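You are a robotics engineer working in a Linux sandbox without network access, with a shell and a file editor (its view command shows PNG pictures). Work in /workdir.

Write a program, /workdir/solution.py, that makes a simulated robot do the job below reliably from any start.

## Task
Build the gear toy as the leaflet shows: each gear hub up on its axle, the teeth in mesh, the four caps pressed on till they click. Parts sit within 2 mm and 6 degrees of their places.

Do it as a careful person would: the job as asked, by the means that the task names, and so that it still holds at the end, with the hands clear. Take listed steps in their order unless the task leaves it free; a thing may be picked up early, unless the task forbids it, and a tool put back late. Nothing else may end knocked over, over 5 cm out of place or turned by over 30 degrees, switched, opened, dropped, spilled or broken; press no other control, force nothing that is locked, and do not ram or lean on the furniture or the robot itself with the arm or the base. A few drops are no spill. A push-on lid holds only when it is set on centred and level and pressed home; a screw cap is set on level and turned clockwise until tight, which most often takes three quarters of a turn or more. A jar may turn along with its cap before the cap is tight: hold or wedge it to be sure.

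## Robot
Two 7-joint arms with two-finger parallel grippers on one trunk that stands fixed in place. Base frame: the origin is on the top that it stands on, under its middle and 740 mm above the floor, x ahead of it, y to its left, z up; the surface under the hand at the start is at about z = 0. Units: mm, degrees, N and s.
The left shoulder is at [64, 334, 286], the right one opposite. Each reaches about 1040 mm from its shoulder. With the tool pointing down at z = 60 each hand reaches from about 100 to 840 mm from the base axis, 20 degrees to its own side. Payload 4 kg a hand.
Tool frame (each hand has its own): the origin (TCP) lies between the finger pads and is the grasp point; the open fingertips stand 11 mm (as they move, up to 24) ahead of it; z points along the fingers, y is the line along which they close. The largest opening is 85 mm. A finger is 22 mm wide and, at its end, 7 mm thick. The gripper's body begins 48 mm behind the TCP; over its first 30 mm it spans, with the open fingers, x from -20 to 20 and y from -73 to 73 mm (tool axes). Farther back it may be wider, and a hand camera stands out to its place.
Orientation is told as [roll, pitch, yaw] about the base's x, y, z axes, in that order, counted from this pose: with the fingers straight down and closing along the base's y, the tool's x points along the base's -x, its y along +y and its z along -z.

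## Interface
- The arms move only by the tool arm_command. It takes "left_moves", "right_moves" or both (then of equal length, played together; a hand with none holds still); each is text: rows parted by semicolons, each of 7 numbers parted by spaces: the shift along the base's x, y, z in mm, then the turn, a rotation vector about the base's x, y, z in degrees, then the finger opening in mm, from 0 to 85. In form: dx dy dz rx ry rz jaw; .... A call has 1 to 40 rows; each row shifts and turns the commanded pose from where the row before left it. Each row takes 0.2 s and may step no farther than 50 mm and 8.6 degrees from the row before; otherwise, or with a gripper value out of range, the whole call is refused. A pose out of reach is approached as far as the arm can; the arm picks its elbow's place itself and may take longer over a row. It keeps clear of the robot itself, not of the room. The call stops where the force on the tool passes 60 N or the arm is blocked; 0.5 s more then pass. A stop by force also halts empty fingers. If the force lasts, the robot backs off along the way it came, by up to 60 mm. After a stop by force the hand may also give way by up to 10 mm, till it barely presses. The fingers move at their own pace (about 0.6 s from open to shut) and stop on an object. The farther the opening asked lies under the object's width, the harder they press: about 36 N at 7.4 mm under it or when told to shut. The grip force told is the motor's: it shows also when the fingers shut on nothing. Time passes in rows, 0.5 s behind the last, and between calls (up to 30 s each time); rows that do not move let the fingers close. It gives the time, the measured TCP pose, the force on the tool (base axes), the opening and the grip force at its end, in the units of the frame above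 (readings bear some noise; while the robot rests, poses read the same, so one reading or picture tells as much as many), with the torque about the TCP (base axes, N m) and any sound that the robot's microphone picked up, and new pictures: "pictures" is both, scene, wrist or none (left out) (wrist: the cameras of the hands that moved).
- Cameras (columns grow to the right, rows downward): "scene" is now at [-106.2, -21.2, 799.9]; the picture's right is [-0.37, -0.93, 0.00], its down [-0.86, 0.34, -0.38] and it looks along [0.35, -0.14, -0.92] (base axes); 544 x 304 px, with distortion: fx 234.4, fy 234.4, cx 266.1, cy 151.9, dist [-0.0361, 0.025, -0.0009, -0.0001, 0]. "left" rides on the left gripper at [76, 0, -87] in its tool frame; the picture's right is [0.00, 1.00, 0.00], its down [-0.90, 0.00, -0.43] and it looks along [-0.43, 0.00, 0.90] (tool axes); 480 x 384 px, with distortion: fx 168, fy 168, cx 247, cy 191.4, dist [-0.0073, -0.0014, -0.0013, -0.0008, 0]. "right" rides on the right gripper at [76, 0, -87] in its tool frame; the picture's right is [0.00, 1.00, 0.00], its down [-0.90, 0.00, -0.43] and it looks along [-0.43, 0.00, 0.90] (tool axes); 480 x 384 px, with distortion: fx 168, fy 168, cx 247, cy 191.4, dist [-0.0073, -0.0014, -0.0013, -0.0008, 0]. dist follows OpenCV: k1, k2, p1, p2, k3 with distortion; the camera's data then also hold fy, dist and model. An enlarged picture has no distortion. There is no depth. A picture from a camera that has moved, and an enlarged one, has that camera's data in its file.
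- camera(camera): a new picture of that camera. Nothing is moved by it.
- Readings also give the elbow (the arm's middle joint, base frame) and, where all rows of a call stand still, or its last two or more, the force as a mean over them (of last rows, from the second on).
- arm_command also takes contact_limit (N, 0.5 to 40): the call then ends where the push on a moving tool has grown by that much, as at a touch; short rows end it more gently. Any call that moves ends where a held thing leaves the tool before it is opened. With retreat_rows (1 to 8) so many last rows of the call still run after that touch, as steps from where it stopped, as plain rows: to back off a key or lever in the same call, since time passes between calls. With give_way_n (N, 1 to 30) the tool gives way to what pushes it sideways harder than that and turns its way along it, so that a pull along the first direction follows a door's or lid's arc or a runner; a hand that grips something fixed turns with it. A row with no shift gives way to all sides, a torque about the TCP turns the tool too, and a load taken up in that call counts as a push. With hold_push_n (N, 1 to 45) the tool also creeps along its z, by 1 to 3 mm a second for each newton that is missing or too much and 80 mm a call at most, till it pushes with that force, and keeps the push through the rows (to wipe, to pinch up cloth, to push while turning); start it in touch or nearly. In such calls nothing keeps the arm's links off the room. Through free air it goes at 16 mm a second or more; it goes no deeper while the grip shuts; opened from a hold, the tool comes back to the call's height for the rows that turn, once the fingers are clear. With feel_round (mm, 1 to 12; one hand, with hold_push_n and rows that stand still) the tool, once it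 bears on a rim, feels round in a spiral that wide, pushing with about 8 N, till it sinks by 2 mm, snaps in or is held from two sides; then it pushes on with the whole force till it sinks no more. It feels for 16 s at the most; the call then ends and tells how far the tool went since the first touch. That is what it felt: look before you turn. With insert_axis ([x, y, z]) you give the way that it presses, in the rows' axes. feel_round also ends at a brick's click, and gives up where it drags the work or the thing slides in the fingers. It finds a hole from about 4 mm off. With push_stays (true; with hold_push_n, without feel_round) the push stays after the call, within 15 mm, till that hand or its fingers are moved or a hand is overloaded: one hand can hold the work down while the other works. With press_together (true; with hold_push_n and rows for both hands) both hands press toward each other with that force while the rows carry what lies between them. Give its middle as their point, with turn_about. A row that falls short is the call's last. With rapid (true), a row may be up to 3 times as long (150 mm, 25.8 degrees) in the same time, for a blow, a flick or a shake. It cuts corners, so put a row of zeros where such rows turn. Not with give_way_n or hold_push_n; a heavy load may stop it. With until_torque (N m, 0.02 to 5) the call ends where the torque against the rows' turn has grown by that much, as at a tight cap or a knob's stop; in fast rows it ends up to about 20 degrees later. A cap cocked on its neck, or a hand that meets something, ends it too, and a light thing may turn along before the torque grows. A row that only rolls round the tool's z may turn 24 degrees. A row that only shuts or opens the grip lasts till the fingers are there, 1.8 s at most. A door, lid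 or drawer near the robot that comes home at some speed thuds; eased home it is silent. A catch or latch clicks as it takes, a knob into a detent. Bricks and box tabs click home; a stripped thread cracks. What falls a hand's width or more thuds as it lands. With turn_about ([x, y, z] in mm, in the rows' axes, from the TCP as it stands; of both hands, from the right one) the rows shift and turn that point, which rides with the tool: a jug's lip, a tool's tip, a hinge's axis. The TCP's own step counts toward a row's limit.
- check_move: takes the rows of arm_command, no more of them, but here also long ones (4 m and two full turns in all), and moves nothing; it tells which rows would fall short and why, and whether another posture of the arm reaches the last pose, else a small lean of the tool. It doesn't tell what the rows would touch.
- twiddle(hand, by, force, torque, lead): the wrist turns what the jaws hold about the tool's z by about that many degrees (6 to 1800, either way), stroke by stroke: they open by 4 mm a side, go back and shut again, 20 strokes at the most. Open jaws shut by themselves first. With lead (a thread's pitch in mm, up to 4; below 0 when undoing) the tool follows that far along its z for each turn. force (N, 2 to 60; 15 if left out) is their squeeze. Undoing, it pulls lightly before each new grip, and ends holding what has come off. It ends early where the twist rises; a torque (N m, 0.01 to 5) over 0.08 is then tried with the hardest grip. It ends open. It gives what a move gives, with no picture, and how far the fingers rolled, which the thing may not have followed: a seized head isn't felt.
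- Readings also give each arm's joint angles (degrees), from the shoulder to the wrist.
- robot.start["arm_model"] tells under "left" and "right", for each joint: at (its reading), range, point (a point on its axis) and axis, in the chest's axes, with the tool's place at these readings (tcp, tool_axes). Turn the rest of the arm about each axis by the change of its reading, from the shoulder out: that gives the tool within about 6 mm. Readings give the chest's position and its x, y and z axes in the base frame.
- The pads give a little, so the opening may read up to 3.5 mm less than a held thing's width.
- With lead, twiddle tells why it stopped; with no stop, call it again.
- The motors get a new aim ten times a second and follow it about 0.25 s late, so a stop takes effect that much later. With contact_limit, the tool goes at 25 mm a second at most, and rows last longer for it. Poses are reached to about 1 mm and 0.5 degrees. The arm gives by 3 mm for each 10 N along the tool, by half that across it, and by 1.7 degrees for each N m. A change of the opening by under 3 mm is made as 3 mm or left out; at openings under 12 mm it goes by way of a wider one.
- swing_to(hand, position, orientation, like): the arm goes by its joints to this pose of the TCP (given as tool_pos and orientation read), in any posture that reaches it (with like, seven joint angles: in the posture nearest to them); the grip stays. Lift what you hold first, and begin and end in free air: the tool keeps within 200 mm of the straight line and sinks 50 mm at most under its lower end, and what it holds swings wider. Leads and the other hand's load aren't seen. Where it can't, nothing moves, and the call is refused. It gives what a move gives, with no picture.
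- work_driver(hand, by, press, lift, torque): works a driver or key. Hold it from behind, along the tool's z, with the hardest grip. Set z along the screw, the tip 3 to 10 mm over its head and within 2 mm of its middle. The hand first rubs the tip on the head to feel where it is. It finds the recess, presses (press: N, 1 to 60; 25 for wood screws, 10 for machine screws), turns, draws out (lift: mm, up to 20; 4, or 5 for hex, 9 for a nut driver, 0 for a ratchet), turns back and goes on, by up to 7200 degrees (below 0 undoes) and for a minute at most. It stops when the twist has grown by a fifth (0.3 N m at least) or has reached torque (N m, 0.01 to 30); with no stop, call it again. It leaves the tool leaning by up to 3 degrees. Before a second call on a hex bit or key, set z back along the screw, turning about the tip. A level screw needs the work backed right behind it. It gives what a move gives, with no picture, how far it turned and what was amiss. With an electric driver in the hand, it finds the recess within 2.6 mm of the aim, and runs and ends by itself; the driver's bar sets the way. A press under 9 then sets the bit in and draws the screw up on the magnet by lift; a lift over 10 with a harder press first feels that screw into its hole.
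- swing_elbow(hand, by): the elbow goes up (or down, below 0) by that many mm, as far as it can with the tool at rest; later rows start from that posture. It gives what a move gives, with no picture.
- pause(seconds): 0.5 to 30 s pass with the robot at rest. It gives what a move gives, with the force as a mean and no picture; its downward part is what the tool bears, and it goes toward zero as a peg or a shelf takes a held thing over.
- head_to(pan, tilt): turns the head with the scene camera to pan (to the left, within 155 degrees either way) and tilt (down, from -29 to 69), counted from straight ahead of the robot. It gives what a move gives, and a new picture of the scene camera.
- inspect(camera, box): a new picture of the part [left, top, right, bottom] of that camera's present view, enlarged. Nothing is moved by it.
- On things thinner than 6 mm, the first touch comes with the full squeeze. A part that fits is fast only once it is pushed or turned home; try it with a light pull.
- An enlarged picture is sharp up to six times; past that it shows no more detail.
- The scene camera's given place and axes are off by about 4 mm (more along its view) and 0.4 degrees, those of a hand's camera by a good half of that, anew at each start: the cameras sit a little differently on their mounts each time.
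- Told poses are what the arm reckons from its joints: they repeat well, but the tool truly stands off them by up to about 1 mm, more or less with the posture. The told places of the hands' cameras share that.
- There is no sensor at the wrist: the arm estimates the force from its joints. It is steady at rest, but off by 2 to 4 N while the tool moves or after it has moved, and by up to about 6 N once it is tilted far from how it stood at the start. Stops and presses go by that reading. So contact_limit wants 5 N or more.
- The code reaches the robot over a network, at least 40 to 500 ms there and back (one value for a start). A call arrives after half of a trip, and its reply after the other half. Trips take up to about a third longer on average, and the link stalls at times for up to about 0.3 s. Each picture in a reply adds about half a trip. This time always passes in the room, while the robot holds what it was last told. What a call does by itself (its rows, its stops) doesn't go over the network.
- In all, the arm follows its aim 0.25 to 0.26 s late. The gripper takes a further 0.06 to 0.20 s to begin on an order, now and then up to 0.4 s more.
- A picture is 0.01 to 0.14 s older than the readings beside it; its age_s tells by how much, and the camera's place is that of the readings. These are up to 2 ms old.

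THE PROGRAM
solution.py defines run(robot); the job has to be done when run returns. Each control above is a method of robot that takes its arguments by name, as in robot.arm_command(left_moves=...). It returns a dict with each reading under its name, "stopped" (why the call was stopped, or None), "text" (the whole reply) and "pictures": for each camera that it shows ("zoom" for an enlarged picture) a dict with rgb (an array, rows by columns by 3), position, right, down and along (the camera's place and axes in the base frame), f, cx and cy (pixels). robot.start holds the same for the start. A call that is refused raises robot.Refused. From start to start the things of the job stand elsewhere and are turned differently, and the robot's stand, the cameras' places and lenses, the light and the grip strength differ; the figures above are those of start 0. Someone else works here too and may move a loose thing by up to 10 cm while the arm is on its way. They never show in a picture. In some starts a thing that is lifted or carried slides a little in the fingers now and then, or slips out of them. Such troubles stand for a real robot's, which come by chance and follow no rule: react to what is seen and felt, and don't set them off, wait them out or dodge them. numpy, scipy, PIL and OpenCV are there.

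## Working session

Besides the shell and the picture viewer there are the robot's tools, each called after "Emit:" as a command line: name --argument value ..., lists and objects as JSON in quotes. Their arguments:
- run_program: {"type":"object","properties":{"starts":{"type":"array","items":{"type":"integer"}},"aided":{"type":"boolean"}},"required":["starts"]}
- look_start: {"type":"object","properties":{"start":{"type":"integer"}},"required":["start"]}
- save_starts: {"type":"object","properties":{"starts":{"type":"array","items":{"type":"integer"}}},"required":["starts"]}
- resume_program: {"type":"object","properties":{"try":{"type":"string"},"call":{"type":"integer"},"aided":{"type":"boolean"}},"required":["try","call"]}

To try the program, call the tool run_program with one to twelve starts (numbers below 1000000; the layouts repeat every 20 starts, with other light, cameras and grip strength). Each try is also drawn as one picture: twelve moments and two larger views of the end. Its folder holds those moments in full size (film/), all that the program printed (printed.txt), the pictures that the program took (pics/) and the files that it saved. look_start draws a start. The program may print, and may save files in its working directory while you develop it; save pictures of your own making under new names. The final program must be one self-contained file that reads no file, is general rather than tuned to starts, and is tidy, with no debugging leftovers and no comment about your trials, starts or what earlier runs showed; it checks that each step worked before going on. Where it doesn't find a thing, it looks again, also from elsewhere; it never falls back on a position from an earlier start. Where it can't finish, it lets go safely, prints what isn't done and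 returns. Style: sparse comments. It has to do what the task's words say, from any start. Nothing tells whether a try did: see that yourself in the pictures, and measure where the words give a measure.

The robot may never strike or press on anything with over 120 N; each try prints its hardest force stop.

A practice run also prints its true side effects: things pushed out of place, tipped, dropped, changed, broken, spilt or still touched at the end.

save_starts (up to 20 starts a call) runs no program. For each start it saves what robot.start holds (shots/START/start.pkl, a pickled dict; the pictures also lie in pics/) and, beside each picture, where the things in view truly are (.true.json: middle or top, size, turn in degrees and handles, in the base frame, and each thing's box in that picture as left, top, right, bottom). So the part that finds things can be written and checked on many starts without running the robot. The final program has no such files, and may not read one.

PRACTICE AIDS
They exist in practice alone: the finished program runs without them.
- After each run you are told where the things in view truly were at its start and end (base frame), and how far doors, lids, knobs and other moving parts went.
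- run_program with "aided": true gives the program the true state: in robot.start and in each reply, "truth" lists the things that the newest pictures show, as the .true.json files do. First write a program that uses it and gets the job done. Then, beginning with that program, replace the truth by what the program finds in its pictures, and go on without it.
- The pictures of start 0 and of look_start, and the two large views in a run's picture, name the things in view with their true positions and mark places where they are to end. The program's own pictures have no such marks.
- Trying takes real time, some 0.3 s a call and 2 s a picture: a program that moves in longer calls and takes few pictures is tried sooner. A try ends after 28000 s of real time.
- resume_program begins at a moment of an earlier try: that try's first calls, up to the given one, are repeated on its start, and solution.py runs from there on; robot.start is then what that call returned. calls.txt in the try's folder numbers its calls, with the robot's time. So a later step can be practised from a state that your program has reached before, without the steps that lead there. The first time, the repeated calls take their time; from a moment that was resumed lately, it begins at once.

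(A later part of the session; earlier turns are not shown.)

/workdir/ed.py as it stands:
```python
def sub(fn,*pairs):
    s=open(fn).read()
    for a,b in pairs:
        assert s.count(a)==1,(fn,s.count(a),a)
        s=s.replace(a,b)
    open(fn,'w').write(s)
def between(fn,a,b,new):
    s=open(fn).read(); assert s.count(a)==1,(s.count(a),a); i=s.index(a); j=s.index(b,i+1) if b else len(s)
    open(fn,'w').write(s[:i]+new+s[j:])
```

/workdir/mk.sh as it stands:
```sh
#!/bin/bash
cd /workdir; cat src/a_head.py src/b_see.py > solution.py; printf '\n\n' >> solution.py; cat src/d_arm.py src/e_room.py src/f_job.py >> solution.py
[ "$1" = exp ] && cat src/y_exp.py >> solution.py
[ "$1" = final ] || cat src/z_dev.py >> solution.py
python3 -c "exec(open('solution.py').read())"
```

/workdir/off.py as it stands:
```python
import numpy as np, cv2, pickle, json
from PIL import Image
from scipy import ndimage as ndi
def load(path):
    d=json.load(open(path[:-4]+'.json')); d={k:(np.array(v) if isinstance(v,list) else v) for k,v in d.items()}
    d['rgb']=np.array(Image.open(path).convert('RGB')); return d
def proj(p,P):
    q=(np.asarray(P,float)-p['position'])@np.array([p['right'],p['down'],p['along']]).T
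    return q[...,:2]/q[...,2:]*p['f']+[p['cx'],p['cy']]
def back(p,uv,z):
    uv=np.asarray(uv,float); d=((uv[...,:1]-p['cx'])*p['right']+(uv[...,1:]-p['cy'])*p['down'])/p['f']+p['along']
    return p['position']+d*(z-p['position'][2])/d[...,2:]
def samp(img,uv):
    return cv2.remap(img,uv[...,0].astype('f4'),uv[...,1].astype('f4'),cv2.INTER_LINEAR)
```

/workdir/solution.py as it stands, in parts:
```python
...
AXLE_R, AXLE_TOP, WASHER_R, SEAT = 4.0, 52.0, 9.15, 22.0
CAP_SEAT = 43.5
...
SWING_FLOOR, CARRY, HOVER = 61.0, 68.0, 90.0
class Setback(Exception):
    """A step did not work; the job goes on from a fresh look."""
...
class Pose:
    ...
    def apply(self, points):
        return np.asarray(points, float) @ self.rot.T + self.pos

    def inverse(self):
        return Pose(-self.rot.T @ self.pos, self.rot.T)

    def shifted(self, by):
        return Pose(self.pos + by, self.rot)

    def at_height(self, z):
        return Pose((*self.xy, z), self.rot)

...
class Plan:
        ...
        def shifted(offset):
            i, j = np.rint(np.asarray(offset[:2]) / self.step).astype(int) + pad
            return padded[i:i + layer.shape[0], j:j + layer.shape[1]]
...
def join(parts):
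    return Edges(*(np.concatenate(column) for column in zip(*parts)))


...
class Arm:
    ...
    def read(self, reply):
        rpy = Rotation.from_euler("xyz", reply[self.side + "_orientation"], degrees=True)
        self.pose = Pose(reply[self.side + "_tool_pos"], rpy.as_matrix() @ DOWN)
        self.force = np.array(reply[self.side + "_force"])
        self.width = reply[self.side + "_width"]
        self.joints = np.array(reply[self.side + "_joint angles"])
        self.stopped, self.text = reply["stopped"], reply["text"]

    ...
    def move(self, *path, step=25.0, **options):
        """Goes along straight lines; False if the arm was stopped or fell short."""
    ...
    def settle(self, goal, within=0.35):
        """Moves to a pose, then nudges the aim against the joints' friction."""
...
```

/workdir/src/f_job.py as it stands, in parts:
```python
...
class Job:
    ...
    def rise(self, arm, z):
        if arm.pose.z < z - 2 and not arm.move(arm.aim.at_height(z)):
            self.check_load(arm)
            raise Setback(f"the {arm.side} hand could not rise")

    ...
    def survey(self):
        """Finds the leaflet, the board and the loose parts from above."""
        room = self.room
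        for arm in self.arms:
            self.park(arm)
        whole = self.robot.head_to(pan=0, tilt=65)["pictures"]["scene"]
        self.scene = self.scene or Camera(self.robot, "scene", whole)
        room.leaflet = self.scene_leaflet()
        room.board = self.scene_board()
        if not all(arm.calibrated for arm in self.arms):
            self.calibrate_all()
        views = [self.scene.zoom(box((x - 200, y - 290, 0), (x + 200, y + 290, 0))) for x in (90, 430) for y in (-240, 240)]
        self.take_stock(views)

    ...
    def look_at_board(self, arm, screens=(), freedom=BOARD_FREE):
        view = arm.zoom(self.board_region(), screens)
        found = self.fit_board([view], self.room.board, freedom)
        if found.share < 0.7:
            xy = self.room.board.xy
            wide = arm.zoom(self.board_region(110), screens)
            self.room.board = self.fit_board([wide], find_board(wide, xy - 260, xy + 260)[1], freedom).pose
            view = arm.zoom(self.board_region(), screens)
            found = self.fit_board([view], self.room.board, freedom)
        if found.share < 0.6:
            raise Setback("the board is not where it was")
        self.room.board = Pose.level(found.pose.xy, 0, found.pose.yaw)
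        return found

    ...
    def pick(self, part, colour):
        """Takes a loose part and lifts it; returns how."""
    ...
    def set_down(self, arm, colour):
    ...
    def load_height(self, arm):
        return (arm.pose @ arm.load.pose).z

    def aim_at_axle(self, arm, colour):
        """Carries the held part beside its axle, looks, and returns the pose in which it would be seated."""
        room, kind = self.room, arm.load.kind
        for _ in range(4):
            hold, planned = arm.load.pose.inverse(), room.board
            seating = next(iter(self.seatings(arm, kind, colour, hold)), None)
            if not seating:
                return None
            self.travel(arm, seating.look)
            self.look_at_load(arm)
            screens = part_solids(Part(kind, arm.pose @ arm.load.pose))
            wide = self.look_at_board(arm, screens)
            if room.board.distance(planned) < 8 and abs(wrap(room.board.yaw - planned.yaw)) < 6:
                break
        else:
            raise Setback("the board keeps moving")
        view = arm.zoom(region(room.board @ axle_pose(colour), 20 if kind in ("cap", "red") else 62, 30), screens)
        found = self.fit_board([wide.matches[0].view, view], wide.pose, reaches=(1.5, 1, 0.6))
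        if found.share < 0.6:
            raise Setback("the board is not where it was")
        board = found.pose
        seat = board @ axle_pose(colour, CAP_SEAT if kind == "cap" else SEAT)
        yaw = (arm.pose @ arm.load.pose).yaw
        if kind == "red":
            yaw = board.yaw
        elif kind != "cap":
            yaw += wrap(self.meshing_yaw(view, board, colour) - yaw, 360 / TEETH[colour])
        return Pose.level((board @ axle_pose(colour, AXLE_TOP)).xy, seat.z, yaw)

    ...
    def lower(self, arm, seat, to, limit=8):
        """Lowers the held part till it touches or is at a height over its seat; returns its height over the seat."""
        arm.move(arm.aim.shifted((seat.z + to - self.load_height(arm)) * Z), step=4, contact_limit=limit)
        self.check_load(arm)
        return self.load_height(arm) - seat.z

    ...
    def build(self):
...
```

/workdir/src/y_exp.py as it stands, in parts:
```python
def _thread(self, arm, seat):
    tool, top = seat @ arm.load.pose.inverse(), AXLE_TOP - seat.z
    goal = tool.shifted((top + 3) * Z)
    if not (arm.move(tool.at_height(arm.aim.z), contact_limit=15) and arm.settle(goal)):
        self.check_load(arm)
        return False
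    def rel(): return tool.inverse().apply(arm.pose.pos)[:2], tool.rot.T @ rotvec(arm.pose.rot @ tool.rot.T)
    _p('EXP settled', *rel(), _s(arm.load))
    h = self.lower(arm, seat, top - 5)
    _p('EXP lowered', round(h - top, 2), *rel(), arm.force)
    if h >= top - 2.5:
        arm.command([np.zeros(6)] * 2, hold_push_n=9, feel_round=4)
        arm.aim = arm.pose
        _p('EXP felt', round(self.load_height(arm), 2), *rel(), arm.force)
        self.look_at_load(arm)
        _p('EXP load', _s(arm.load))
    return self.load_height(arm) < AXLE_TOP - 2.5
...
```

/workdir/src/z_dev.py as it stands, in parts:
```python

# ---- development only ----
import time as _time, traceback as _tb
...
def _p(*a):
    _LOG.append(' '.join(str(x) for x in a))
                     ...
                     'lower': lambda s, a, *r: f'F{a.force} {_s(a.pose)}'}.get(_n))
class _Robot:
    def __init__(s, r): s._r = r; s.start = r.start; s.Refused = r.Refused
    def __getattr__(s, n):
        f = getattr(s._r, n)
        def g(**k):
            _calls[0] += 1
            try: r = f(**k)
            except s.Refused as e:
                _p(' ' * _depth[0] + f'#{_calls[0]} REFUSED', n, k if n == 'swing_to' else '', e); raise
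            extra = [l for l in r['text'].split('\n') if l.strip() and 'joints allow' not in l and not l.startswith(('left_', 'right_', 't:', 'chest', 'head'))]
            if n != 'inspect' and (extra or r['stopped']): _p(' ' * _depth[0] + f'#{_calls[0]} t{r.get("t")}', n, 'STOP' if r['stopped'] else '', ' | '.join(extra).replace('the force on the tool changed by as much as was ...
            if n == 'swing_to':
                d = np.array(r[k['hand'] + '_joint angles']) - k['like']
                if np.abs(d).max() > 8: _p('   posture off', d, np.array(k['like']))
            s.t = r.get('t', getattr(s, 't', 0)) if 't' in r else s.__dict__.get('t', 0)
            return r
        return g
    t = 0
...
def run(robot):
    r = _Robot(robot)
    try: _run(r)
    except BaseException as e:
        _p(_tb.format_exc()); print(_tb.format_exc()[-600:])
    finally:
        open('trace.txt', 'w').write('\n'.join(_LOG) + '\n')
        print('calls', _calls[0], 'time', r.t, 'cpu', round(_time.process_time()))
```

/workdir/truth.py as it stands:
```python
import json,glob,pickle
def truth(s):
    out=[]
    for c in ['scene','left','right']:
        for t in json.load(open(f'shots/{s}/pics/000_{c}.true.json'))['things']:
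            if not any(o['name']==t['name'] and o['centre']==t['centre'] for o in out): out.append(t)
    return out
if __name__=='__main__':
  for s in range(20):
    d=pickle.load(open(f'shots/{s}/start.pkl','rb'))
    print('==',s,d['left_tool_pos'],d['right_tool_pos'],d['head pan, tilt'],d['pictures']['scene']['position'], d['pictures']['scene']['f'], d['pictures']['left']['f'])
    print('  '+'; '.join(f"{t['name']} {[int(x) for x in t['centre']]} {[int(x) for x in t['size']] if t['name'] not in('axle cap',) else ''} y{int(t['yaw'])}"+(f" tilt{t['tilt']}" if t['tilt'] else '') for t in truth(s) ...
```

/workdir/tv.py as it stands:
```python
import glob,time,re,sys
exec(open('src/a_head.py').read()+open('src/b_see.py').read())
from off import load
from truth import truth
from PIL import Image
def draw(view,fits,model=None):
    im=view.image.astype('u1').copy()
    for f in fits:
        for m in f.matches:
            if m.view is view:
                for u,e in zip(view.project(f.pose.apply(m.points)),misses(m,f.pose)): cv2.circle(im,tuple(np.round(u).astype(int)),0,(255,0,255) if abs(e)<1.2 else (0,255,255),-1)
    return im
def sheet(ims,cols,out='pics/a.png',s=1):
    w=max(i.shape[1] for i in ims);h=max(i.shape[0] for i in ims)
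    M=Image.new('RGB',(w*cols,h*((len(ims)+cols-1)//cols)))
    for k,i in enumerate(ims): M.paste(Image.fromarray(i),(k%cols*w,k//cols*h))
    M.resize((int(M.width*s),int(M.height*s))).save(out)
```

Emit:
run_program --starts '[3,4,7]'

```text
start 3: the program ran to its end; ended at 388 s after 187 calls; force stops 0; side effects: none; picture: runs/011_start3/film.png
truly, at the start (base frame, mm): gear board middle [215.0, -42.0, 26.0], turned 124.0 degrees; red gear middle [381.0, -197.0, 17.0], turned 177.0 degrees; yellow gear middle [258.0, -231.0, 10.0], turned 43.0 degrees; blue gear middle [402.0, 95.0, 10.0], turned 124.0 degrees; green gear middle [275.0, 218.0, 10.0], turned -123.0 degrees; axle cap middle [144.0, 131.0, 9.0], turned -167.0 degrees; axle cap middle [174.0, 172.0, 9.0], turned 0.0 degrees; axle cap middle [412.0, -10.0, 9.0], turned -68.0 degrees; axle cap middle [461.0, -263.0, 9.0], turned 134.0 degrees; leaflet middle [573.0, 23.0, 133.0], turned -90.0 degrees; top plate middle [325.0, 485.0, 24.0], turned -86.0 degrees
truly, at the end (base frame, mm): gear board middle [213.0, -36.0, 26.0], turned 122.0 degrees; red gear middle [251.0, -84.0, 39.0], turned 119.0 degrees; yellow gear middle [203.0, -61.0, 32.0], turned 76.0 degrees; blue gear middle [206.0, -13.0, 32.0], turned 94.0 degrees; green gear middle [159.0, 12.0, 32.0], turned 143.0 degrees; axle cap middle [144.0, 131.0, 9.0], turned -167.0 degrees; axle cap middle [174.0, 172.0, 9.0], turned 0.0 degrees; axle cap middle [412.0, -10.0, 9.0], turned -68.0 degrees; axle cap middle [461.0, -263.0, 9.0], turned 134.0 degrees; lantern rib middle [360.0, 623.0, 75.0], turned -90.0 degrees; lantern rib middle [315.0, 623.0, 75.0], turned -90.0 degrees; lantern rib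 middle [270.0, 623.0, 75.0], turned -90.0 degrees; top plate middle [325.0, 485.0, 24.0], turned -86.0 degrees; leaflet middle [579.0, 800.0, 133.0], turned -90.0 degrees
left to do []
calls 187 time 387.6 cpu 8

start 4: the program ran to its end; ended at 509 s after 250 calls; force stops 0; side effects: none; picture: runs/011_start4/film.png
truly, at the start (base frame, mm): gear board middle [330.0, 67.0, 26.0], turned 179.0 degrees; red gear middle [415.0, -122.0, 17.0], turned -25.0 degrees; yellow gear middle [214.0, -329.0, 10.0], turned -66.0 degrees; blue gear middle [261.0, 220.0, 10.0], turned 69.0 degrees; green gear middle [470.0, 355.0, 10.0], turned 3.0 degrees; axle cap middle [488.0, -46.0, 9.0], turned 29.0 degrees; axle cap middle [338.0, 211.0, 9.0], turned 21.0 degrees; axle cap middle [422.0, -228.0, 9.0], turned -101.0 degrees; axle cap middle [356.0, -286.0, 9.0], turned 73.0 degrees; leaflet middle [620.0, 43.0, 133.0], turned -89.0 degrees; top plate middle [375.0, 535.0, 24.0], turned -86.0 degrees
truly, at the end (base frame, mm): gear board middle [327.0, 68.0, 26.0], turned 179.0 degrees; red gear middle [388.0, 73.0, 39.0], turned -172.0 degrees; yellow gear middle [342.0, 46.0, 32.0], turned 55.0 degrees; blue gear middle [303.0, 74.0, 32.0], turned -23.0 degrees; green gear middle [257.0, 49.0, 32.0], turned 22.0 degrees; axle cap middle [488.0, -46.0, 9.0], turned 29.0 degrees; axle cap middle [338.0, 211.0, 9.0], turned 21.0 degrees; axle cap middle [422.0, -228.0, 9.0], turned -101.0 degrees; axle cap middle [356.0, -286.0, 9.0], turned 73.0 degrees; lantern rib middle [410.0, 673.0, 75.0], turned -90.0 degrees; lantern rib middle [365.0, 673.0, 75.0], turned -90.0 degrees; lantern rib middle [320.0, 673.0, 75.0], turned -90.0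 degrees; top plate middle [375.0, 535.0, 24.0], turned -86.0 degrees; white base middle [311.0, -825.0, 18.0], turned -92.0 degrees; leaflet middle [629.0, 850.0, 133.0], turned -90.0 degrees; lantern base middle [335.0, 850.0, 78.0], turned -90.0 degrees
Setback: the board is not where it was
Setback: the yellow part is not in the fingers
left to do []
calls 250 time 508.8 cpu 14

start 7: the program ran to its end; ended at 413 s after 238 calls; force stops 0; side effects: none; picture: runs/011_start7/film.png
truly, at the start (base frame, mm): gear board middle [366.0, 103.0, 26.0], turned -91.0 degrees; red gear middle [229.0, -46.0, 17.0], turned 178.0 degrees; yellow gear middle [492.0, -161.0, 10.0], turned -145.0 degrees; blue gear middle [235.0, 173.0, 10.0], turned 94.0 degrees; green gear middle [336.0, 309.0, 10.0], turned -170.0 degrees; axle cap middle [384.0, 443.0, 9.0], turned 85.0 degrees; axle cap middle [229.0, 294.0, 9.0], turned -78.0 degrees; axle cap middle [488.0, 156.0, 9.0], turned 114.0 degrees; axle cap middle [330.0, -205.0, 9.0], turned -91.0 degrees; leaflet middle [629.0, 100.0, 133.0], turned -90.0 degrees; top plate middle [375.0, 585.0, 24.0], turned -86.0 degrees
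truly, at the end (base frame, mm): gear board middle [366.0, 103.0, 26.0], turned -91.0 degrees; red gear middle [361.0, 163.0, 39.0], turned -103.0 degrees; yellow gear middle [389.0, 118.0, 32.0], turned -40.0 degrees; blue gear middle [360.0, 79.0, 32.0], turned 99.0 degrees; green gear middle [385.0, 33.0, 32.0], turned -127.0 degrees; axle cap middle [384.0, 443.0, 9.0], turned 85.0 degrees; axle cap middle [229.0, 294.0, 9.0], turned -78.0 degrees; axle cap middle [488.0, 156.0, 9.0], turned 114.0 degrees; axle cap middle [330.0, -205.0, 9.0], turned -91.0 degrees; lantern rib middle [410.0, 723.0, 75.0], turned -90.0 degrees; lantern rib middle [365.0, 723.0, 75.0], turned -90.0 degrees; top plate middle [375.0, 585.0, 24.0], turned -86.0 degrees; white base middle [311.0, -775.0, 18.0], turned -92.0 degrees; white base middle [219.0, -775.0, 18.0], turned -88.0 degrees
Setback: the board is not where it was
Setback: the green part is not where it was
left to do []
calls 238 time 412.6 cpu 14
```

```bash
cd /workdir; for s in 3 4 7; do echo == $s; grep -E "EXP|felt|feel|fit_part [a-z]|inspect_axle|! " runs/011_start$s/trace.txt | grep -v '^ *!' | sed 's/^ *//' | cut -c1-330; done
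```

```text
== 3
#38 > fit_part red red
EXP settled [-0.41 -0.35] [-0.26  0.14  0.21] red[0.95 -0.29 31.42 y-169.3 r0.4]
EXP lowered -5.22 [-0.5  -0.81] [-0.16  0.24  0.21] [ 4.3 -0.5  1.4]
#70 > inspect_axle right red = (Fit([252.60 -89.55 22.94 y122.1 r[-0.2  -0.24]] 1.00 n221),None)
#71 > fit_part yellow yellow
EXP settled [-0.7  -0.42] [-0.11  0.04 -0.01] yellow[-1.02 -0.13 32.28 y-57.1 r0.6]
EXP lowered -1.37 [-1.05 -0.11] [-0.11  0.04 -0.01] [-1.3  0.4 -0.1]
EXP felt 19.62 [-7.12 -4.85] [-0.4   0.24  0.19] [-5.9 -1.1 11.8]
EXP load yellow[-0.91 -0.27 29.09 y-57.1 r0.4]
#107 > inspect_axle left yellow = (Fit([206.38 -63.91 22.71 y6.1 r[ 0.44 -0.19]] 0.18 n132),None)
#108 > fit_part blue blue
EXP settled [-0.2   0.06] [-0.16  0.1   0.21] blue[-1.56 -0.22 31.95 y-26.2 r0.3]
EXP lowered -5.14 [-0.78  0.18] [-0.16  0.    0.21] [-0.3  0.2 -0.2]
#133 > inspect_axle left blue = (Fit([206.61 -12.92 23.34 y-38.4 r[-0.09 -0.25]] 0.88 n199),None)
#134 > fit_part green green
EXP settled [-0.24 -0.49] [-0.17  0.01  0.21] green[0.85 -0.24 31.68 y80.6 r0.4]
EXP lowered -4.89 [ 0.18 -0.44] [-0.07  0.01  0.21] [-0.5  2.4  0.1]
#183 > inspect_axle right green = (Fit([158.62 10.99 22.94 y-104.2 r[ 0.06 -0.4 ]] 1.00 n164),None)
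== 4
#42 > fit_part red red
#80 > fit_part red red
EXP settled [-0.38  0.16] [ 0.04 -0.11 -0.02] red[-0.75 -1.00 31.73 y170.3 r0.3]
EXP lowered 0.57 [-0.48  0.08] [ 0.04 -0.11 -0.02] [-1.8  1.7  2.1]
EXP felt 46.78 [-1.38 -1.07] [ 0.15 -0.11  1.18] [ 2.3 -1.4  2.5]
EXP load red[-1.72 -1.03 30.92 y175.2 r1.7]
#108 > inspect_axle left red = (Fit([389.03 70.01 22.61 y-169.8 r[-0.17 -0.3 ]] 1.00 n222),None)
#109 > fit_part yellow yellow
#140 > fit_part yellow yellow
EXP settled [-0.05 -0.33] [-0.13 -0.05  0.29] yellow[-2.02 -0.96 31.44 y-69.8 r0.2]
EXP lowered 0.26 [0.09 0.15] [-0.13 -0.05  0.29] [-0.9 -0.1  2.3]
EXP felt 26.54 [ 0.89 -2.43] [-0.23  0.45  0.09] [-1.  -0.7  4. ]
EXP load yellow[-1.97 -1.07 30.68 y-79.3 r0.6]
#173 > inspect_axle left yellow = (Fit([344.89 43.35 22.61 y111.1 r[-0.06 -0.2 ]] 0.96 n133),None)
#174 > fit_part blue blue
EXP settled [-0.22 -0.34] [-0.11  0.   -0.13] blue[0.83 0.20 31.35 y80.0 r0.2]
EXP lowered -4.95 [0.4 0.2] [-0.01  0.1  -0.13] [ 2.3  1.5 -0.2]
#206 > inspect_axle right blue = (Fit([303.04 73.45 22.94 y-98.4 r[-0.06 -0.35]] 0.98 n209),None)
#207 > fit_part green green
EXP settled [ 0.68 -0.18] [0.33 0.05 0.19] green[-0.65 -0.96 31.38 y7.4 r0.2]
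EXP lowered 0.13 [0.   0.58] [0.33 0.05 0.19] [-2.2  1.   0.8]
EXP felt 22.02 [-0.19 -3.98] [ 0.13 -0.05  0.09] [0.2 2.2 2.4]
EXP load green[-0.37 -0.94 30.81 y9.2 r0.4]
#245 > inspect_axle left green = (Fit([256.83 47.07 22.60 y21.8 r[-0.06 -0.21]] 1.00 n162),None)
== 7
#39 > fit_part red red
#75 > fit_part red red
EXP settled [-0.2  -0.38] [-0.18  0.07 -0.15] red[-0.30 0.45 31.83 y9.9 r0.3]
EXP lowered 0.17 [ 0.28 -0.79] [-0.18  0.17 -0.15] [ 0.5  0.7 -0.6]
EXP felt 21.37 [-2.08  3.92] [-0.08 -0.23 -0.15] [0.2 0.3 1.2]
EXP load red[-0.12 0.44 30.76 y6.8 r0.6]
#102 > inspect_axle left red = (Fit([361.84 165.54 22.73 y-102.5 r[-0.32 -0.09]] 1.00 n227),None)
#103 > fit_part yellow yellow
EXP settled [-0.37 -0.15] [-0.04  0.08 -0.14] yellow[0.14 -1.06 31.82 y18.7 r0.4]
EXP lowered -4.82 [ 0.   -0.78] [ 0.06  0.08 -0.15] [-0.1  2.   0. ]
#133 > inspect_axle right yellow = (Fit([389.31 119.05 22.52 y98.9 r[ 0.25 -0.01]] 1.00 n132),None)
#134 > fit_part blue blue
EXP settled [ 0.11 -0.01] [-0.21  0.01  0.01] blue[0.30 -1.10 31.79 y70.8 r0.3]
EXP lowered 0.3 [ 0.39 -0.18] [-0.21  0.01  0.01] [-0.1  1.  -0.8]
EXP felt 22.0 [-1.02 -2.3 ] [-0.32  0.01 -0.79] [-0.1  0.7  1.4]
EXP load blue[0.51 -1.13 31.18 y71.7 r0.5]
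#161 > inspect_axle right blue = (Fit([359.30 79.56 22.48 y4.1 r[ 0.21 -0.09]] 0.98 n202),None)
#162 > fit_part green green
#185 > fit_part green green
EXP settled [-0.29 -0.16] [-0.21  0.02  0.29] green[0.73 -1.08 31.62 y67.9 r0.3]
EXP lowered -5.83 [ 0.13 -0.42] [-0.21  0.22  0.19] [-0.9  2.  -2.4]
#235 > inspect_axle right green = (Fit([386.20 32.43 22.39 y53.3 r[ 0.24 -0.01]] 1.00 n166),None)
```

```bash
cd /workdir && for s in 4 7; do echo == $s; grep -E "look_at_board|aim_at_axle =|< calibrate|look_at_load|! " runs/011_start$s/trace.txt | sed 's/^ *//; s/look_at_//; s/(arr[ar,]*)//' | cut -c1-150 | head -42; done
```

```text
== 4
#12 > board left = Fit([331.90 61.88 0.54 y179.2 r[-0.39 -0.16]] 0.99 n288)
#17 > board left = Fit([326.86 63.36 0.67 y179.2 r[-0.03 -0.05]] 1.00 n290)
#20 > board left = Fit([327.88 68.31 0.81 y179.2 r[ 0.04 -0.13]] 0.99 n288)
< calibrate  [-3.25 -1.04  0.35] [-0.   -0.08  0.01]
#27 > board right = Fit([330.45 67.73 -1.82 y179.3 r[0.14 0.03]] 0.99 n296)
#30 > board right = Fit([328.19 68.21 -1.61 y179.3 r[-0.28 -0.04]] 0.99 n290)
#33 > board right = Fit([327.60 65.83 -1.74 y179.3 r[-0.34 -0.3 ]] 0.99 n296)
< calibrate  [ 1.38  2.27 -1.23] [ 0.19  0.02 -0.02]
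#57 > load right = Fit([447.39 81.66 68.35 y178.9 r[ 0.11 -0.09]] 1.00 n172) red[1.73 0.20 31.04 y10.0 r0.3]
#58 > board right  = Fit([329.38 66.58 0.76 y179.3 r[-0.05 -0.01]] 0.93 n190)
! the board is not where it was
! the board is not where it was
#63 > load right = Fit([429.80 209.67 67.56 y178.9 r[ 0.1  -0.13]] 1.00 n173) red[1.73 0.21 31.04 y10.1 r0.3]
#95 > load left = Fit([329.24 81.70 69.59 y179.5 r[0.08 0.03]] 0.99 n177) red[-0.75 -1.00 31.73 y170.3 r0.3]
#96 > board left  = Fit([329.79 65.40 0.22 y179.1 r[-0.1   0.03]] 0.97 n166)
< aim_at_axle = [390.12 70.32 23.15 y179.1 r[0. 0.]]
#102 > load left = Fit([388.63 69.92 47.14 y173.0 r[0.6  1.88]] 0.98 n174) red[-1.72 -1.03 30.92 y175.2 r1.7]
#126 > load right = Fit([220.32 -269.64 67.65 y-10.9 r[-0.04  0.11]] 1.00 n111) yellow[9.42 0.27 32.65 y11.3 r24.0]
! the yellow part is not in the fingers
! the yellow part is not in the fingers
#154 > load left = Fit([303.80 16.10 69.17 y104.1 r[-0.08 -0.28]] 1.00 n91) yellow[-2.02 -0.96 31.44 y-69.8 r0.2]
#155 > board left  = Fit([328.69 64.64 0.08 y178.9 r[-0.05 -0.12]] 0.95 n255)
< aim_at_axle = [343.90 42.23 22.06 y107.3 r[0. 0.]]
#161 > load left = Fit([344.85 43.06 27.27 y116.7 r[ 0.53 -0.78]] 0.67 n88) yellow[-1.97 -1.07 30.68 y-79.3 r0.6]
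#192 > load right = Fit([249.41 81.22 67.36 y-91.1 r[ 0.13 -0.12]] 0.99 n160) blue[0.83 0.20 31.35 y80.0 r0.2]
#193 > board right  = Fit([328.47 67.65 0.83 y179.3 r[-0.06 -0.13]] 0.88 n205)
< aim_at_axle = [304.43 73.54 22.53 y-98.4 r[0. 0.]]
#226 > load left = Fit([214.51 20.86 67.85 y22.1 r[-0.22  0.45]] 0.98 n129) green[-0.65 -0.96 31.38 y7.4 r0.2]
#227 > board left  = Fit([327.06 65.71 0.31 y179.2 r[-0.04 -0.1 ]] 0.97 n193)
< aim_at_axle = [257.28 45.96 22.46 y23.7 r[0. 0.]]
#239 > load left = Fit([256.75 47.35 22.38 y21.8 r[ 0.02 -0.25]] 0.94 n126) green[-0.37 -0.94 30.81 y9.2 r0.4]
== 7
#12 > board left = Fit([369.83 103.57 -0.34 y-90.6 r[-0.06  0.16]] 0.99 n295)
#15 > board left = Fit([366.97 100.02 -0.39 y-90.6 r[-0.04  0.18]] 1.00 n290)
#18 > board left = Fit([363.98 103.76 -0.49 y-90.5 r[ 0.03 -0.33]] 0.99 n290)
< calibrate  [-2.58  2.06  0.44] [0.07 0.01 0.04]
#24 > board right = Fit([364.84 103.16 -1.07 y-91.1 r[0.21 0.21]] 1.00 n289)
#27 > board right = Fit([365.99 101.18 -1.08 y-91.1 r[-0.04  0.18]] 0.99 n295)
#30 > board right = Fit([368.22 102.51 -1.07 y-91.1 r[ 0.05 -0.37]] 0.99 n291)
< calibrate  [-0.56 -0.22 -1.69] [0.17 0.02 0.03]
#53 > load right = Fit([371.08 102.69 68.13 y-91.7 r[0.11 0.09]] 0.99 n176) red[-1.22 -1.08 32.05 y-169.9 r0.1]
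#54 > board right  = Fit([366.18 102.83 0.29 y-91.1 r[ 0.07 -0.09]] 0.89 n126)
! the board is not where it was
! the board is not where it was
#59 > load right = Fit([221.48 59.62 67.81 y-91.8 r[0.13 0.15]] 0.99 n171) red[-1.17 -1.09 31.99 y-169.8 r0.2]
#89 > load left = Fit([353.50 223.22 68.89 y-91.7 r[0.21 0.15]] 0.97 n170) red[-0.30 0.45 31.83 y9.9 r0.3]
#90 > board left  = Fit([369.02 104.02 0.62 y-90.6 r[-0.06 -0.12]] 0.92 n184)
< aim_at_axle = [363.54 164.18 26.74 y-90.2 r[0. 0.]]
#96 > load left = Fit([361.71 165.61 22.43 y-87.1 r[-0.25 -0.03]] 0.93 n163) red[-0.12 0.44 30.76 y6.8 r0.6]
#121 > load right = Fit([410.85 76.89 67.68 y95.4 r[-0.07 -0.25]] 1.00 n95) yellow[0.14 -1.06 31.82 y18.7 r0.4]
#122 > board right  = Fit([365.96 103.85 0.06 y-90.9 r[0.11 0.01]] 0.91 n217)
< aim_at_axle = [388.32 119.09 21.99 y98.7 r[0. 0.]]
#148 > load right = Fit([340.86 28.34 67.16 y-2.2 r[ 0.13 -0.14]] 0.99 n159) blue[0.30 -1.10 31.79 y70.8 r0.3]
#149 > board right  = Fit([366.10 103.84 -0.11 y-90.9 r[ 0.02 -0.03]] 0.91 n234)
< aim_at_axle = [360.09 80.09 22.01 y4.5 r[0. 0.]]
#155 > load right = Fit([359.37 79.09 22.55 y4.4 r[ 0.07 -0.17]] 0.92 n159) blue[0.51 -1.13 31.18 y71.7 r0.5]
! the green part is not where it was
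! the green part is not where it was
#200 > load left = Fit([249.52 211.71 68.10 y7.1 r[ 0.01 -0.2 ]] 0.98 n123) green[-0.01 0.46 33.79 y-0.9 r8.0]
#224 > load right = Fit([409.14 -11.33 68.36 y51.3 r[ 0.05 -0.24]] 0.99 n131) green[0.73 -1.08 31.62 y67.9 r0.3]
#225 > board right  = Fit([365.77 102.68 0.52 y-91.3 r[ 0.11 -0.06]] 0.93 n192)
< aim_at_axle = [385.05 32.55 22.25 y52.5 r[0. 0.]]
```

```bash
cd /workdir && df -h . | tail -1; du -sh runs; ls runs/011_start7/pics | head -8; nproc
python3 - <<'EOF'
exec(open('ed.py').read())
sub('src/z_dev.py',
("""            try: r = f(**k)
            except s.Refused as e:
""","""            try: r = f(**k); _REC.append((n, k, _strip(r)))
            except s.Refused as e:
                _REC.append((n, k, str(e)))
"""),
("class _Robot:","""_REC = []
def _strip(r):
    return {**r, 'pictures': {c: {**p, 'rgb': (p['rgb'].shape, int(p['rgb'].sum()))} for c, p in r.get('pictures', {}).items()}}
class _Robot:"""),
("    r = _Robot(robot)\n","    r = _Robot(robot); _REC.append(('start', {}, _strip(robot.start)))\n"),
("        open('trace.txt'","        import pickle; pickle.dump(_REC, open('rec.pkl', 'wb'))\n        open('trace.txt'"))
EOF
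cat > replay.py <<'EOF'
import pickle,glob,numpy as np
from PIL import Image
class Done(BaseException): pass
class Replay:
    class Refused(Exception): pass
    def __init__(s,run,stop=10**9):
        s.rec=pickle.load(open(f'{run}/rec.pkl','rb')); s.n=0; s.stop=stop; s.files={}
        for f in sorted(glob.glob(f'{run}/pics/*.png')):
            a=np.array(Image.open(f).convert('RGB')); s.files[(a.shape,int(a.sum()))]=(a,f)
        s.start=s.fill(s.rec[0][2])
    def fill(s,r):
        return {**r,'pictures':{c:{**p,'rgb':s.files.get(p['rgb'],(np.zeros(p['rgb'][0],'u1'),''))[0]} for c,p in r['pictures'].items()}}
    def file(s,n): return [s.files[p['rgb']][1] for p in s.rec[n][2]['pictures'].values()]
    def __getattr__(s,n):
        def g(**k):
            s.n+=1
            if s.n>s.stop or s.n>=len(s.rec): raise Done()
            name,_,r=s.rec[s.n]
            if name!=n: print('diverged at',s.n,name,n); raise Done()
            if isinstance(r,str): raise s.Refused(r)
            return s.fill(r)
        return g
def play(run,stop,src=None,patch=None):
    """returns (namespace, job, frames) with the program halted when it asks for call stop+1"""
    import sys
    g={}; text=open(src or f'{run}/solution.py').read().split('# ---- development only')[0]; exec(text,g)
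    if patch: patch(g)
    r=Replay(run,stop); job=g['Job'](r); frames={}
    try: job.build()
    except Done:
        tb=sys.exc_info()[2]
        while tb: frames[tb.tb_frame.f_code.co_name]=dict(tb.tb_frame.f_locals); tb=tb.tb_next
    return g,job,frames
EOF
cat > src/y_exp.py <<'EOF'


def _fit_part(self, kind, colour):
    part = [p for p in self.room.loose if p.kind == kind][0]
    while True:
        grasp = self.pick(part, colour); arm = grasp.arm
        if grasp.direct: break
        part = self.set_down(arm, colour)
    for way in (X, -X, Y, -Y):
        seat = self.aim_at_axle(arm, colour)
        seat = seat.at_height(CAP_SEAT if kind == 'cap' else SEAT)
        tool, top = seat @ arm.load.pose.inverse(), AXLE_TOP - seat.z
        arm.move(tool.at_height(arm.aim.z), contact_limit=15)
        out = []
        for d in np.arange(2.7, -2.7, -0.3):
            arm.settle(tool.shifted((top + 2) * Z + tool.rot @ way * d))
            before = tool.inverse().apply(arm.pose.pos)[:2]
            h = self.lower(arm, seat, top - 4) - top
            out.append(f'{before}>{tool.inverse().apply(arm.pose.pos)[:2]}:{h:.1f}')
            if h < -1: break
            arm.move(arm.aim.shifted(2.5 * Z))
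        _p('EXP', kind, arm.side, way, ' '.join(out[-4:]))
        self.rise(arm, arm.aim.z + CARRY - self.load_height(arm))
    self.set_down(arm, colour)
    _left.pop(0)
_left = [('yellow', 'yellow'), ('cap', 'blue'), ('red', 'red')]
Job.fit_part = _fit_part
Job.todo = lambda self: _left
EOF
python3 - <<'EOF'
exec(open('ed.py').read())
sub('src/f_job.py',("""        if found.share < 0.6:
            raise Setback("the board is not where it was")
        board = found.pose
""","""        board = found.pose if found.share > 0.6 and abs(found.pose.z) < 1.2 else wide.pose
"""),("elif kind != \"cap\":\n            yaw +=","elif kind != \"cap\" and self.room.gears:\n            yaw +="))
EOF
./mk.sh exp
```

```text
/dev/vda        252G  1.9G   80G   3% /
444M	runs
000_left.json
000_left.png
000_right.json
000_right.png
000_scene.json
000_scene.png
009_scene.json
009_scene.png
2
```

Emit:
run_program --starts '[3,4,7]'

```text
start 3: the program ran to its end; ended at 797 s after 507 calls; force stops 0; side effects: none; picture: runs/012_start3/film.png
truly, at the start (base frame, mm): gear board middle [215.0, -42.0, 26.0], turned 124.0 degrees; red gear middle [381.0, -197.0, 17.0], turned 177.0 degrees; yellow gear middle [258.0, -231.0, 10.0], turned 43.0 degrees; blue gear middle [402.0, 95.0, 10.0], turned 124.0 degrees; green gear middle [275.0, 218.0, 10.0], turned -123.0 degrees; axle cap middle [144.0, 131.0, 9.0], turned -167.0 degrees; axle cap middle [174.0, 172.0, 9.0], turned 0.0 degrees; axle cap middle [412.0, -10.0, 9.0], turned -68.0 degrees; axle cap middle [461.0, -263.0, 9.0], turned 134.0 degrees; leaflet middle [573.0, 23.0, 133.0], turned -90.0 degrees; top plate middle [325.0, 485.0, 24.0], turned -86.0 degrees
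truly, at the end (base frame, mm): gear board middle [212.0, -40.0, 26.0], turned 123.0 degrees; red gear middle [280.0, -210.0, 17.0], turned 77.0 degrees; yellow gear middle [131.0, -121.0, 10.0], turned 45.0 degrees; blue gear middle [402.0, 95.0, 10.0], turned 124.0 degrees; green gear middle [275.0, 218.0, 10.0], turned -123.0 degrees; axle cap middle [144.0, 131.0, 9.0], turned -167.0 degrees; axle cap middle [174.0, 172.0, 9.0], turned 0.0 degrees; axle cap middle [310.0, -1.0, 9.0], turned -121.0 degrees; axle cap middle [461.0, -263.0, 9.0], turned 134.0 degrees; lantern rib middle [360.0, 623.0, 75.0], turned -90.0 degrees; lantern rib middle [315.0, 623.0, 75.0], turned -90.0 degrees; lantern rib middle [270.0, 623.0, 75.0], turned -90.0 degrees; top plate middle [325.0, 485.0, 24.0], turned -86.0 degrees; leaflet middle [579.0, 800.0, 133.0], turned -90.0 degrees
left to do []
calls 507 time 797.1 cpu 11

start 4: the program ran to its end; ended at 1092 s after 735 calls; force stops 0; side effects: none; picture: runs/012_start4/film.png
truly, at the start (base frame, mm): gear board middle [330.0, 67.0, 26.0], turned 179.0 degrees; red gear middle [415.0, -122.0, 17.0], turned -25.0 degrees; yellow gear middle [214.0, -329.0, 10.0], turned -66.0 degrees; blue gear middle [261.0, 220.0, 10.0], turned 69.0 degrees; green gear middle [470.0, 355.0, 10.0], turned 3.0 degrees; axle cap middle [488.0, -46.0, 9.0], turned 29.0 degrees; axle cap middle [338.0, 211.0, 9.0], turned 21.0 degrees; axle cap middle [422.0, -228.0, 9.0], turned -101.0 degrees; axle cap middle [356.0, -286.0, 9.0], turned 73.0 degrees; leaflet middle [620.0, 43.0, 133.0], turned -89.0 degrees; top plate middle [375.0, 535.0, 24.0], turned -86.0 degrees
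truly, at the end (base frame, mm): gear board middle [323.0, 60.0, 26.0], turned -180.0 degrees; red gear middle [431.0, -91.0, 17.0], turned 135.0 degrees; yellow gear middle [341.0, -61.0, 10.0], turned 1.0 degrees; blue gear middle [261.0, 220.0, 10.0], turned 69.0 degrees; green gear middle [470.0, 355.0, 10.0], turned 3.0 degrees; axle cap middle [488.0, -46.0, 9.0], turned 29.0 degrees; axle cap middle [338.0, 211.0, 9.0], turned 21.0 degrees; axle cap middle [422.0, -228.0, 9.0], turned -101.0 degrees; lantern rib middle [410.0, 673.0, 75.0], turned -90.0 degrees; lantern rib middle [365.0, 673.0, 75.0], turned -90.0 degrees; lantern rib middle [320.0, 673.0, 75.0], turned -90.0 degrees; top plate middle [375.0, 535.0, 24.0], turned -86.0 degrees; white base middle [311.0, -825.0, 18.0], turned -92.0 degrees; lantern base middle [335.0, 850.0, 78.0], turned -90.0 degrees; leaflet middle [629.0, 850.0, 133.0], turned -90.0 degrees
left to do []
calls 735 time 1091.8 cpu 13

start 7: the program ran to its end; ended at 761 s after 653 calls; force stops 0; side effects: none; picture: runs/012_start7/film.png
truly, at the start (base frame, mm): gear board middle [366.0, 103.0, 26.0], turned -91.0 degrees; red gear middle [229.0, -46.0, 17.0], turned 178.0 degrees; yellow gear middle [492.0, -161.0, 10.0], turned -145.0 degrees; blue gear middle [235.0, 173.0, 10.0], turned 94.0 degrees; green gear middle [336.0, 309.0, 10.0], turned -170.0 degrees; axle cap middle [384.0, 443.0, 9.0], turned 85.0 degrees; axle cap middle [229.0, 294.0, 9.0], turned -78.0 degrees; axle cap middle [488.0, 156.0, 9.0], turned 114.0 degrees; axle cap middle [330.0, -205.0, 9.0], turned -91.0 degrees; leaflet middle [629.0, 100.0, 133.0], turned -90.0 degrees; top plate middle [375.0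, 585.0, 24.0], turned -86.0 degrees
truly, at the end (base frame, mm): gear board middle [365.0, 100.0, 26.0], turned -91.0 degrees; red gear middle [161.0, 90.0, 17.0], turned -107.0 degrees; yellow gear middle [252.0, 90.0, 10.0], turned -92.0 degrees; blue gear middle [235.0, 173.0, 10.0], turned 94.0 degrees; green gear middle [336.0, 309.0, 10.0], turned -170.0 degrees; axle cap middle [384.0, 443.0, 9.0], turned 85.0 degrees; axle cap middle [229.0, 294.0, 9.0], turned -78.0 degrees; axle cap middle [488.0, 156.0, 9.0], turned 114.0 degrees; axle cap middle [251.0, 29.0, 9.0], turned -64.0 degrees; lantern rib middle [410.0, 723.0, 75.0], turned -90.0 degrees; lantern rib middle [365.0, 723.0, 75.0], turned -90.0 degrees; top plate middle [375.0, 585.0, 24.0], turned -86.0 degrees; white base middle [311.0, -775.0, 18.0], turned -92.0 degrees; white base middle [219.0, -775.0, 18.0], turned -88.0 degrees
left to do []
calls 653 time 761.0 cpu 12
```

```bash
cd /workdir; for s in 3 4 7; do echo == $s; grep -E "EXP" runs/012_start$s/trace.txt | sed 's/^ *EXP //; s/\[[^]]*\]>//g; s/  */ /g' | cut -c1-200; done
```

```text
== 3
yellow left [1. 0. 0.] [ 1.39 -0.05]:-0.4 [1.13 1.24]:-0.4 [ 0.28 -0.23]:-0.5 [-0.8 0.52]:-4.0
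yellow left [-1. -0. -0.] [-1.68 0.22]:-3.9
yellow left [0. 1. 0.] [0.02 2.47]:-0.2 [-0.3 1.15]:-0.3 [-0.05 1.58]:-0.3 [-0.66 0.36]:-4.4
yellow left [-0. -1. -0.] [ 0.64 -1.38]:-0.3 [0.67 0.14]:-0.4 [ 0.69 -0.72]:-0.6 [-0.22 0.11]:-3.7
cap left [1. 0. 0.] [3.77 0.39]:-0.3 [3.67 0.12]:-0.6 [2.6 0.3]:-0.8 [1.04 0.36]:-2.2
cap left [-1. -0. -0.] [-1.53 -0.07]:-3.6
cap left [0. 1. 0.] [0.8 2.64]:-0.9 [0.98 1.51]:-1.3
cap left [-0. -1. -0.] [ 0.96 -3.45]:-1.3
red right [1. 0. 0.] [3. 0.05]:-0.4 [2.15 0.06]:-1.1
red right [-1. -0. -0.] [-0.74 -0.05]:0.2 [-0.37 0.56]:-0.1 [-0.12 -0.16]:0.1 [ 0.69 -0.15]:-4.4
red right [0. 1. 0.] [1.6 1.88]:0.1 [1.69 1.3 ]:-0.1 [1.67 0.88]:0.0 [ 1.49 -0.04]:-3.7
red right [-0. -1. -0.] [ 1.07 -2.63]:0.2 [ 1.22 -2.5 ]:0.1 [ 1.2 -1.59]:-3.8
== 4
yellow left [1. 0. 0.] [ 0.09 -0.55]:0.0 [-0.69 0.71]:-0.2 [-0.64 -0.01]:-0.1 [-1.2 -1.19]:-1.6
yellow left [-1. -0. -0.] [1.95 0.21]:-0.3 [2.1 0.38]:-0.1 [ 3.13 -0.01]:-0.2 [ 3.23 -0.04]:-0.1
yellow left [0. 1. 0.] [0.49 0.51]:0.3 [ 0.31 -0.28]:0.2 [ 0.62 -0.28]:0.2 [-0.81 -1.28]:-3.3
yellow left [-0. -1. -0.] [-0.03 -3.26]:0.4 [ 0.47 -2.27]:0.4 [-1.13 -2.04]:-3.8
cap right [1. 0. 0.] [ 3.03 -0.43]:1.6 [2.07 0.5 ]:-4.1
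cap right [-1. -0. -0.] [-0.15 0.41]:2.0 [-0.42 -0.14]:2.1 [ 0.32 -0.31]:2.1 [1.39 0.37]:-3.9
cap right [0. 1. 0.] [-0.08 2.63]:2.3 [-0.35 1.58]:2.3 [0.09 1.51]:2.0 [0.26 0.96]:-3.7
cap right [-0. -1. -0.] [ 0.22 -0.82]:2.3 [-0.21 -0.39]:2.3 [-1.04 -0.18]:2.2 [0.48 0.51]:-4.3
red right [1. 0. 0.] [2.73 0.1 ]:0.7 [2.53 0.06]:0.7 [1.4 0.67]:-4.0
red right [-1. -0. -0.] [-1.67 -0.1 ]:1.1 [0.06 0.21]:0.2 [-1.59 0.74]:0.5 [-0.07 0.2 ]:-4.8
red right [0. 1. 0.] [1.25 2.07]:0.5 [1.48 1.5 ]:0.5 [1.14 1.63]:0.4 [1.12 1.14]:-4.6
red right [-0. -1. -0.] [ 0.34 -2.1 ]:0.4 [ 0.93 -1.56]:0.3 [ 1.24 -1.59]:0.2 [ 1.2 -0.96]:-4.1
== 7
yellow right [1. 0. 0.] [1.54 0.05]:-0.3 [0.61 0.41]:-0.3 [ 0.52 -0.09]:-0.3 [-0.33 -0.93]:-4.0
yellow right [-1. -0. -0.] [1.89 0.21]:-0.3 [1.87 0.88]:-0.4 [2.51 0.13]:-0.5 [ 3.1 -0.03]:-0.3
yellow right [0. 1. 0.] [-0.19 0.68]:0.5 [0.12 0.87]:0.3 [0.12 0.87]:0.3 [ 0.47 -0.82]:-1.0
yellow right [-0. -1. -0.] [-0.17 -2.61]:-4.4
cap right [1. 0. 0.] [ 0.94 -0.69]:-0.4 [ 0.27 -0.09]:-0.5 [ 1.05 -0.11]:-0.4 [-0.16 -1.18]:-1.6
cap right [-1. -0. -0.] [-2.84 0.21]:-0.1 [-2.99 0.35]:-0.3 [-1.09 -1.16]:-3.5
cap right [0. 1. 0.] [-0. -0.14]:-0.8 [0.19 0.09]:-0.7 [ 0.36 -0.33]:-0.6 [-0.52 -1.53]:-3.1
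cap right [-0. -1. -0.] [-0.45 -2.06]:-3.5
red right [1. 0. 0.] [3.61 0.77]:-0.1 [2.74 0.52]:-0.3 [ 1.94 -0.73]:-1.7
red right [-1. -0. -0.] [0.12 0.43]:0.2 [0.73 0.3 ]:0.1 [0.82 0.41]:0.1 [ 1.72 -0.38]:-4.5
red right [0. 1. 0.] [2.38 1.49]:0.2 [ 2.35 -0.63]:-0.8 [2.39 0.48]:0.2 [ 1.61 -0.4 ]:-4.5
red right [-0. -1. -0.] [ 2.01 -2.95]:-5.0
```

```bash
cd /workdir && grep -E "look_at_board|aim_at_axle =|< calibrate|look_at_load|measure|travel" runs/012_start7/trace.txt | sed 's/^ *//; s/look_at_//; s/(arr[ar,]*)//' | cut -c1-150 | sed -n 18,36p; ls runs/012_start7/pics/*zoom*.json | head -3;  cat $(ls runs/012_start7/pics/*zoom*.json | sed -n 20p); cat runs/012_start7/pics/000_right.json
```

```text
< calibrate  [-0.31 -0.05 -1.83] [ 0.22 -0.01  0.07]
#40 > travel right [493.39 -162.01 122.27 y2.9 r0.1] 
#46 > measure right yellow[493.05 -160.95 0.62 y-7.0 r[ 0.01 -0.03]] () = Fit([492.61 -161.19 0.31 y-7.0 r[ 0.07 -0.24]] 1.00 n163)
#49 > measure right yellow[492.61 -161.19 0.31 y-7.0 r[ 0.07 -0.24]] (view) = Fit([492.62 -161.24 0.26 y-7.0 r[ 0.03 -0.23]] 0.98 n143)
#52 > travel right [371.90 74.84 99.54 y68.8 r0.2] 
#54 > load right = Fit([372.60 73.87 67.57 y63.2 r[-0.16 -0.31]] 0.61 n92) yellow[-0.19 -0.91 31.71 y5.8 r0.1]
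#55 > board right  = Fit([366.35 102.69 0.59 y-91.1 r[ 0.15 -0.04]] 0.94 n192)
< aim_at_axle = [388.66 117.85 22.55 y63.2 r[0. 0.]]
#112 > travel right [369.81 75.86 99.70 y64.7 r0.1] 
#113 > load right = Fit([369.60 75.16 67.81 y72.3 r[-0.24  0.53]] 0.98 n92) yellow[-0.04 -0.97 30.97 y-7.5 r0.2]
#114 > board right  = Fit([366.99 102.09 0.45 y-91.5 r[ 0.14 -0.04]] 0.95 n189)
< aim_at_axle = [389.45 117.12 22.39 y72.3 r[0. 0.]]
#218 > travel right [371.38 74.50 98.98 y66.1 r0.2] 
#219 > load right = Fit([372.11 73.38 67.55 y73.9 r[ 0.38 -0.07]] 0.98 n92) yellow[-0.04 -0.96 30.32 y-8.0 r0.3]
#220 > board right  = Fit([366.98 102.00 0.28 y-91.5 r[ 0.14 -0.04]] 0.94 n189)
< aim_at_axle = [389.52 117.02 22.31 y73.9 r[0. 0.]]
#271 > travel right [371.07 74.70 98.32 y65.5 r0.3] 
#272 > load right = Fit([371.47 73.00 66.56 y73.6 r[0.09 0.21]] 0.98 n91) yellow[-0.01 -0.94 30.30 y-8.2 r0.3]
#273 > board right  = Fit([367.13 102.14 0.41 y-91.5 r[ 0.16 -0.04]] 0.95 n190)
runs/012_start7/pics/010_zoom.json
runs/012_start7/pics/011_zoom.json
runs/012_start7/pics/016_zoom.json
{"position": [399.1, 144.7, 186.9], "right": [0.9342, -0.3567, 0.0047], "down": [-0.3235, -0.8419, 0.4319], "along": [-0.1501, -0.405, -0.9019], "f": 396.3, "cx": 245.4, "cy": 328.0, "age_s": 0.044}{"position": [369.8, -116.1, 374.7], "right": [-0.0009, 1.0, 0.0017], "down": [0.9024, 0.0001, 0.4309], "along": [0.4309, 0.002, -0.9024], "f": 168.0, "cx": 247.0, "cy": 191.4, "fy": 168.0, "dist": [-0.0073, -0.0014, -0.0013, -0.0008, 0], "model": "radial", "age_s": 0.043}
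```

```bash
cd /workdir && cat > t7.py <<'EOF'
from replay import *
import tv, cv2
g,job,fr=play('runs/012_start7',116)
r=job.robot
np.set_printoptions(precision=2,suppress=True)
arm=job.arms[1]
rec=[]
def patch(g):
    f=g['fit']
    def ff(views,model,*a,**k):
        x=f(views,model,*a,**k); rec.append((views,x)); return x
    g['fit']=ff
g,job,fr=play('runs/012_start7',116,patch=patch)
ims=[]
for views,x in rec[-3:]:
    print(x.pose.pos,x.share,views[-1].f,views[-1].size)
    ims.append(tv.draw(views[-1],[x]))
tv.sheet(ims,3)
EOF
python3 t7.py
```

```text
Traceback (most recent call last):
  File "/workdir/t7.py", line 3, in <module>
    g,job,fr=play('runs/012_start7',116)
             ~~~~^^^^^^^^^^^^^^^^^^^^^^^
  File "/workdir/replay.py", line 29, in play
    try: job.build()
         ~~~~~~~~~^^
  File "<string>", line 1284, in build
  File "<string>", line 1319, in _fit_part
NameError: name '_p' is not defined. Did you mean: 'np'?
```

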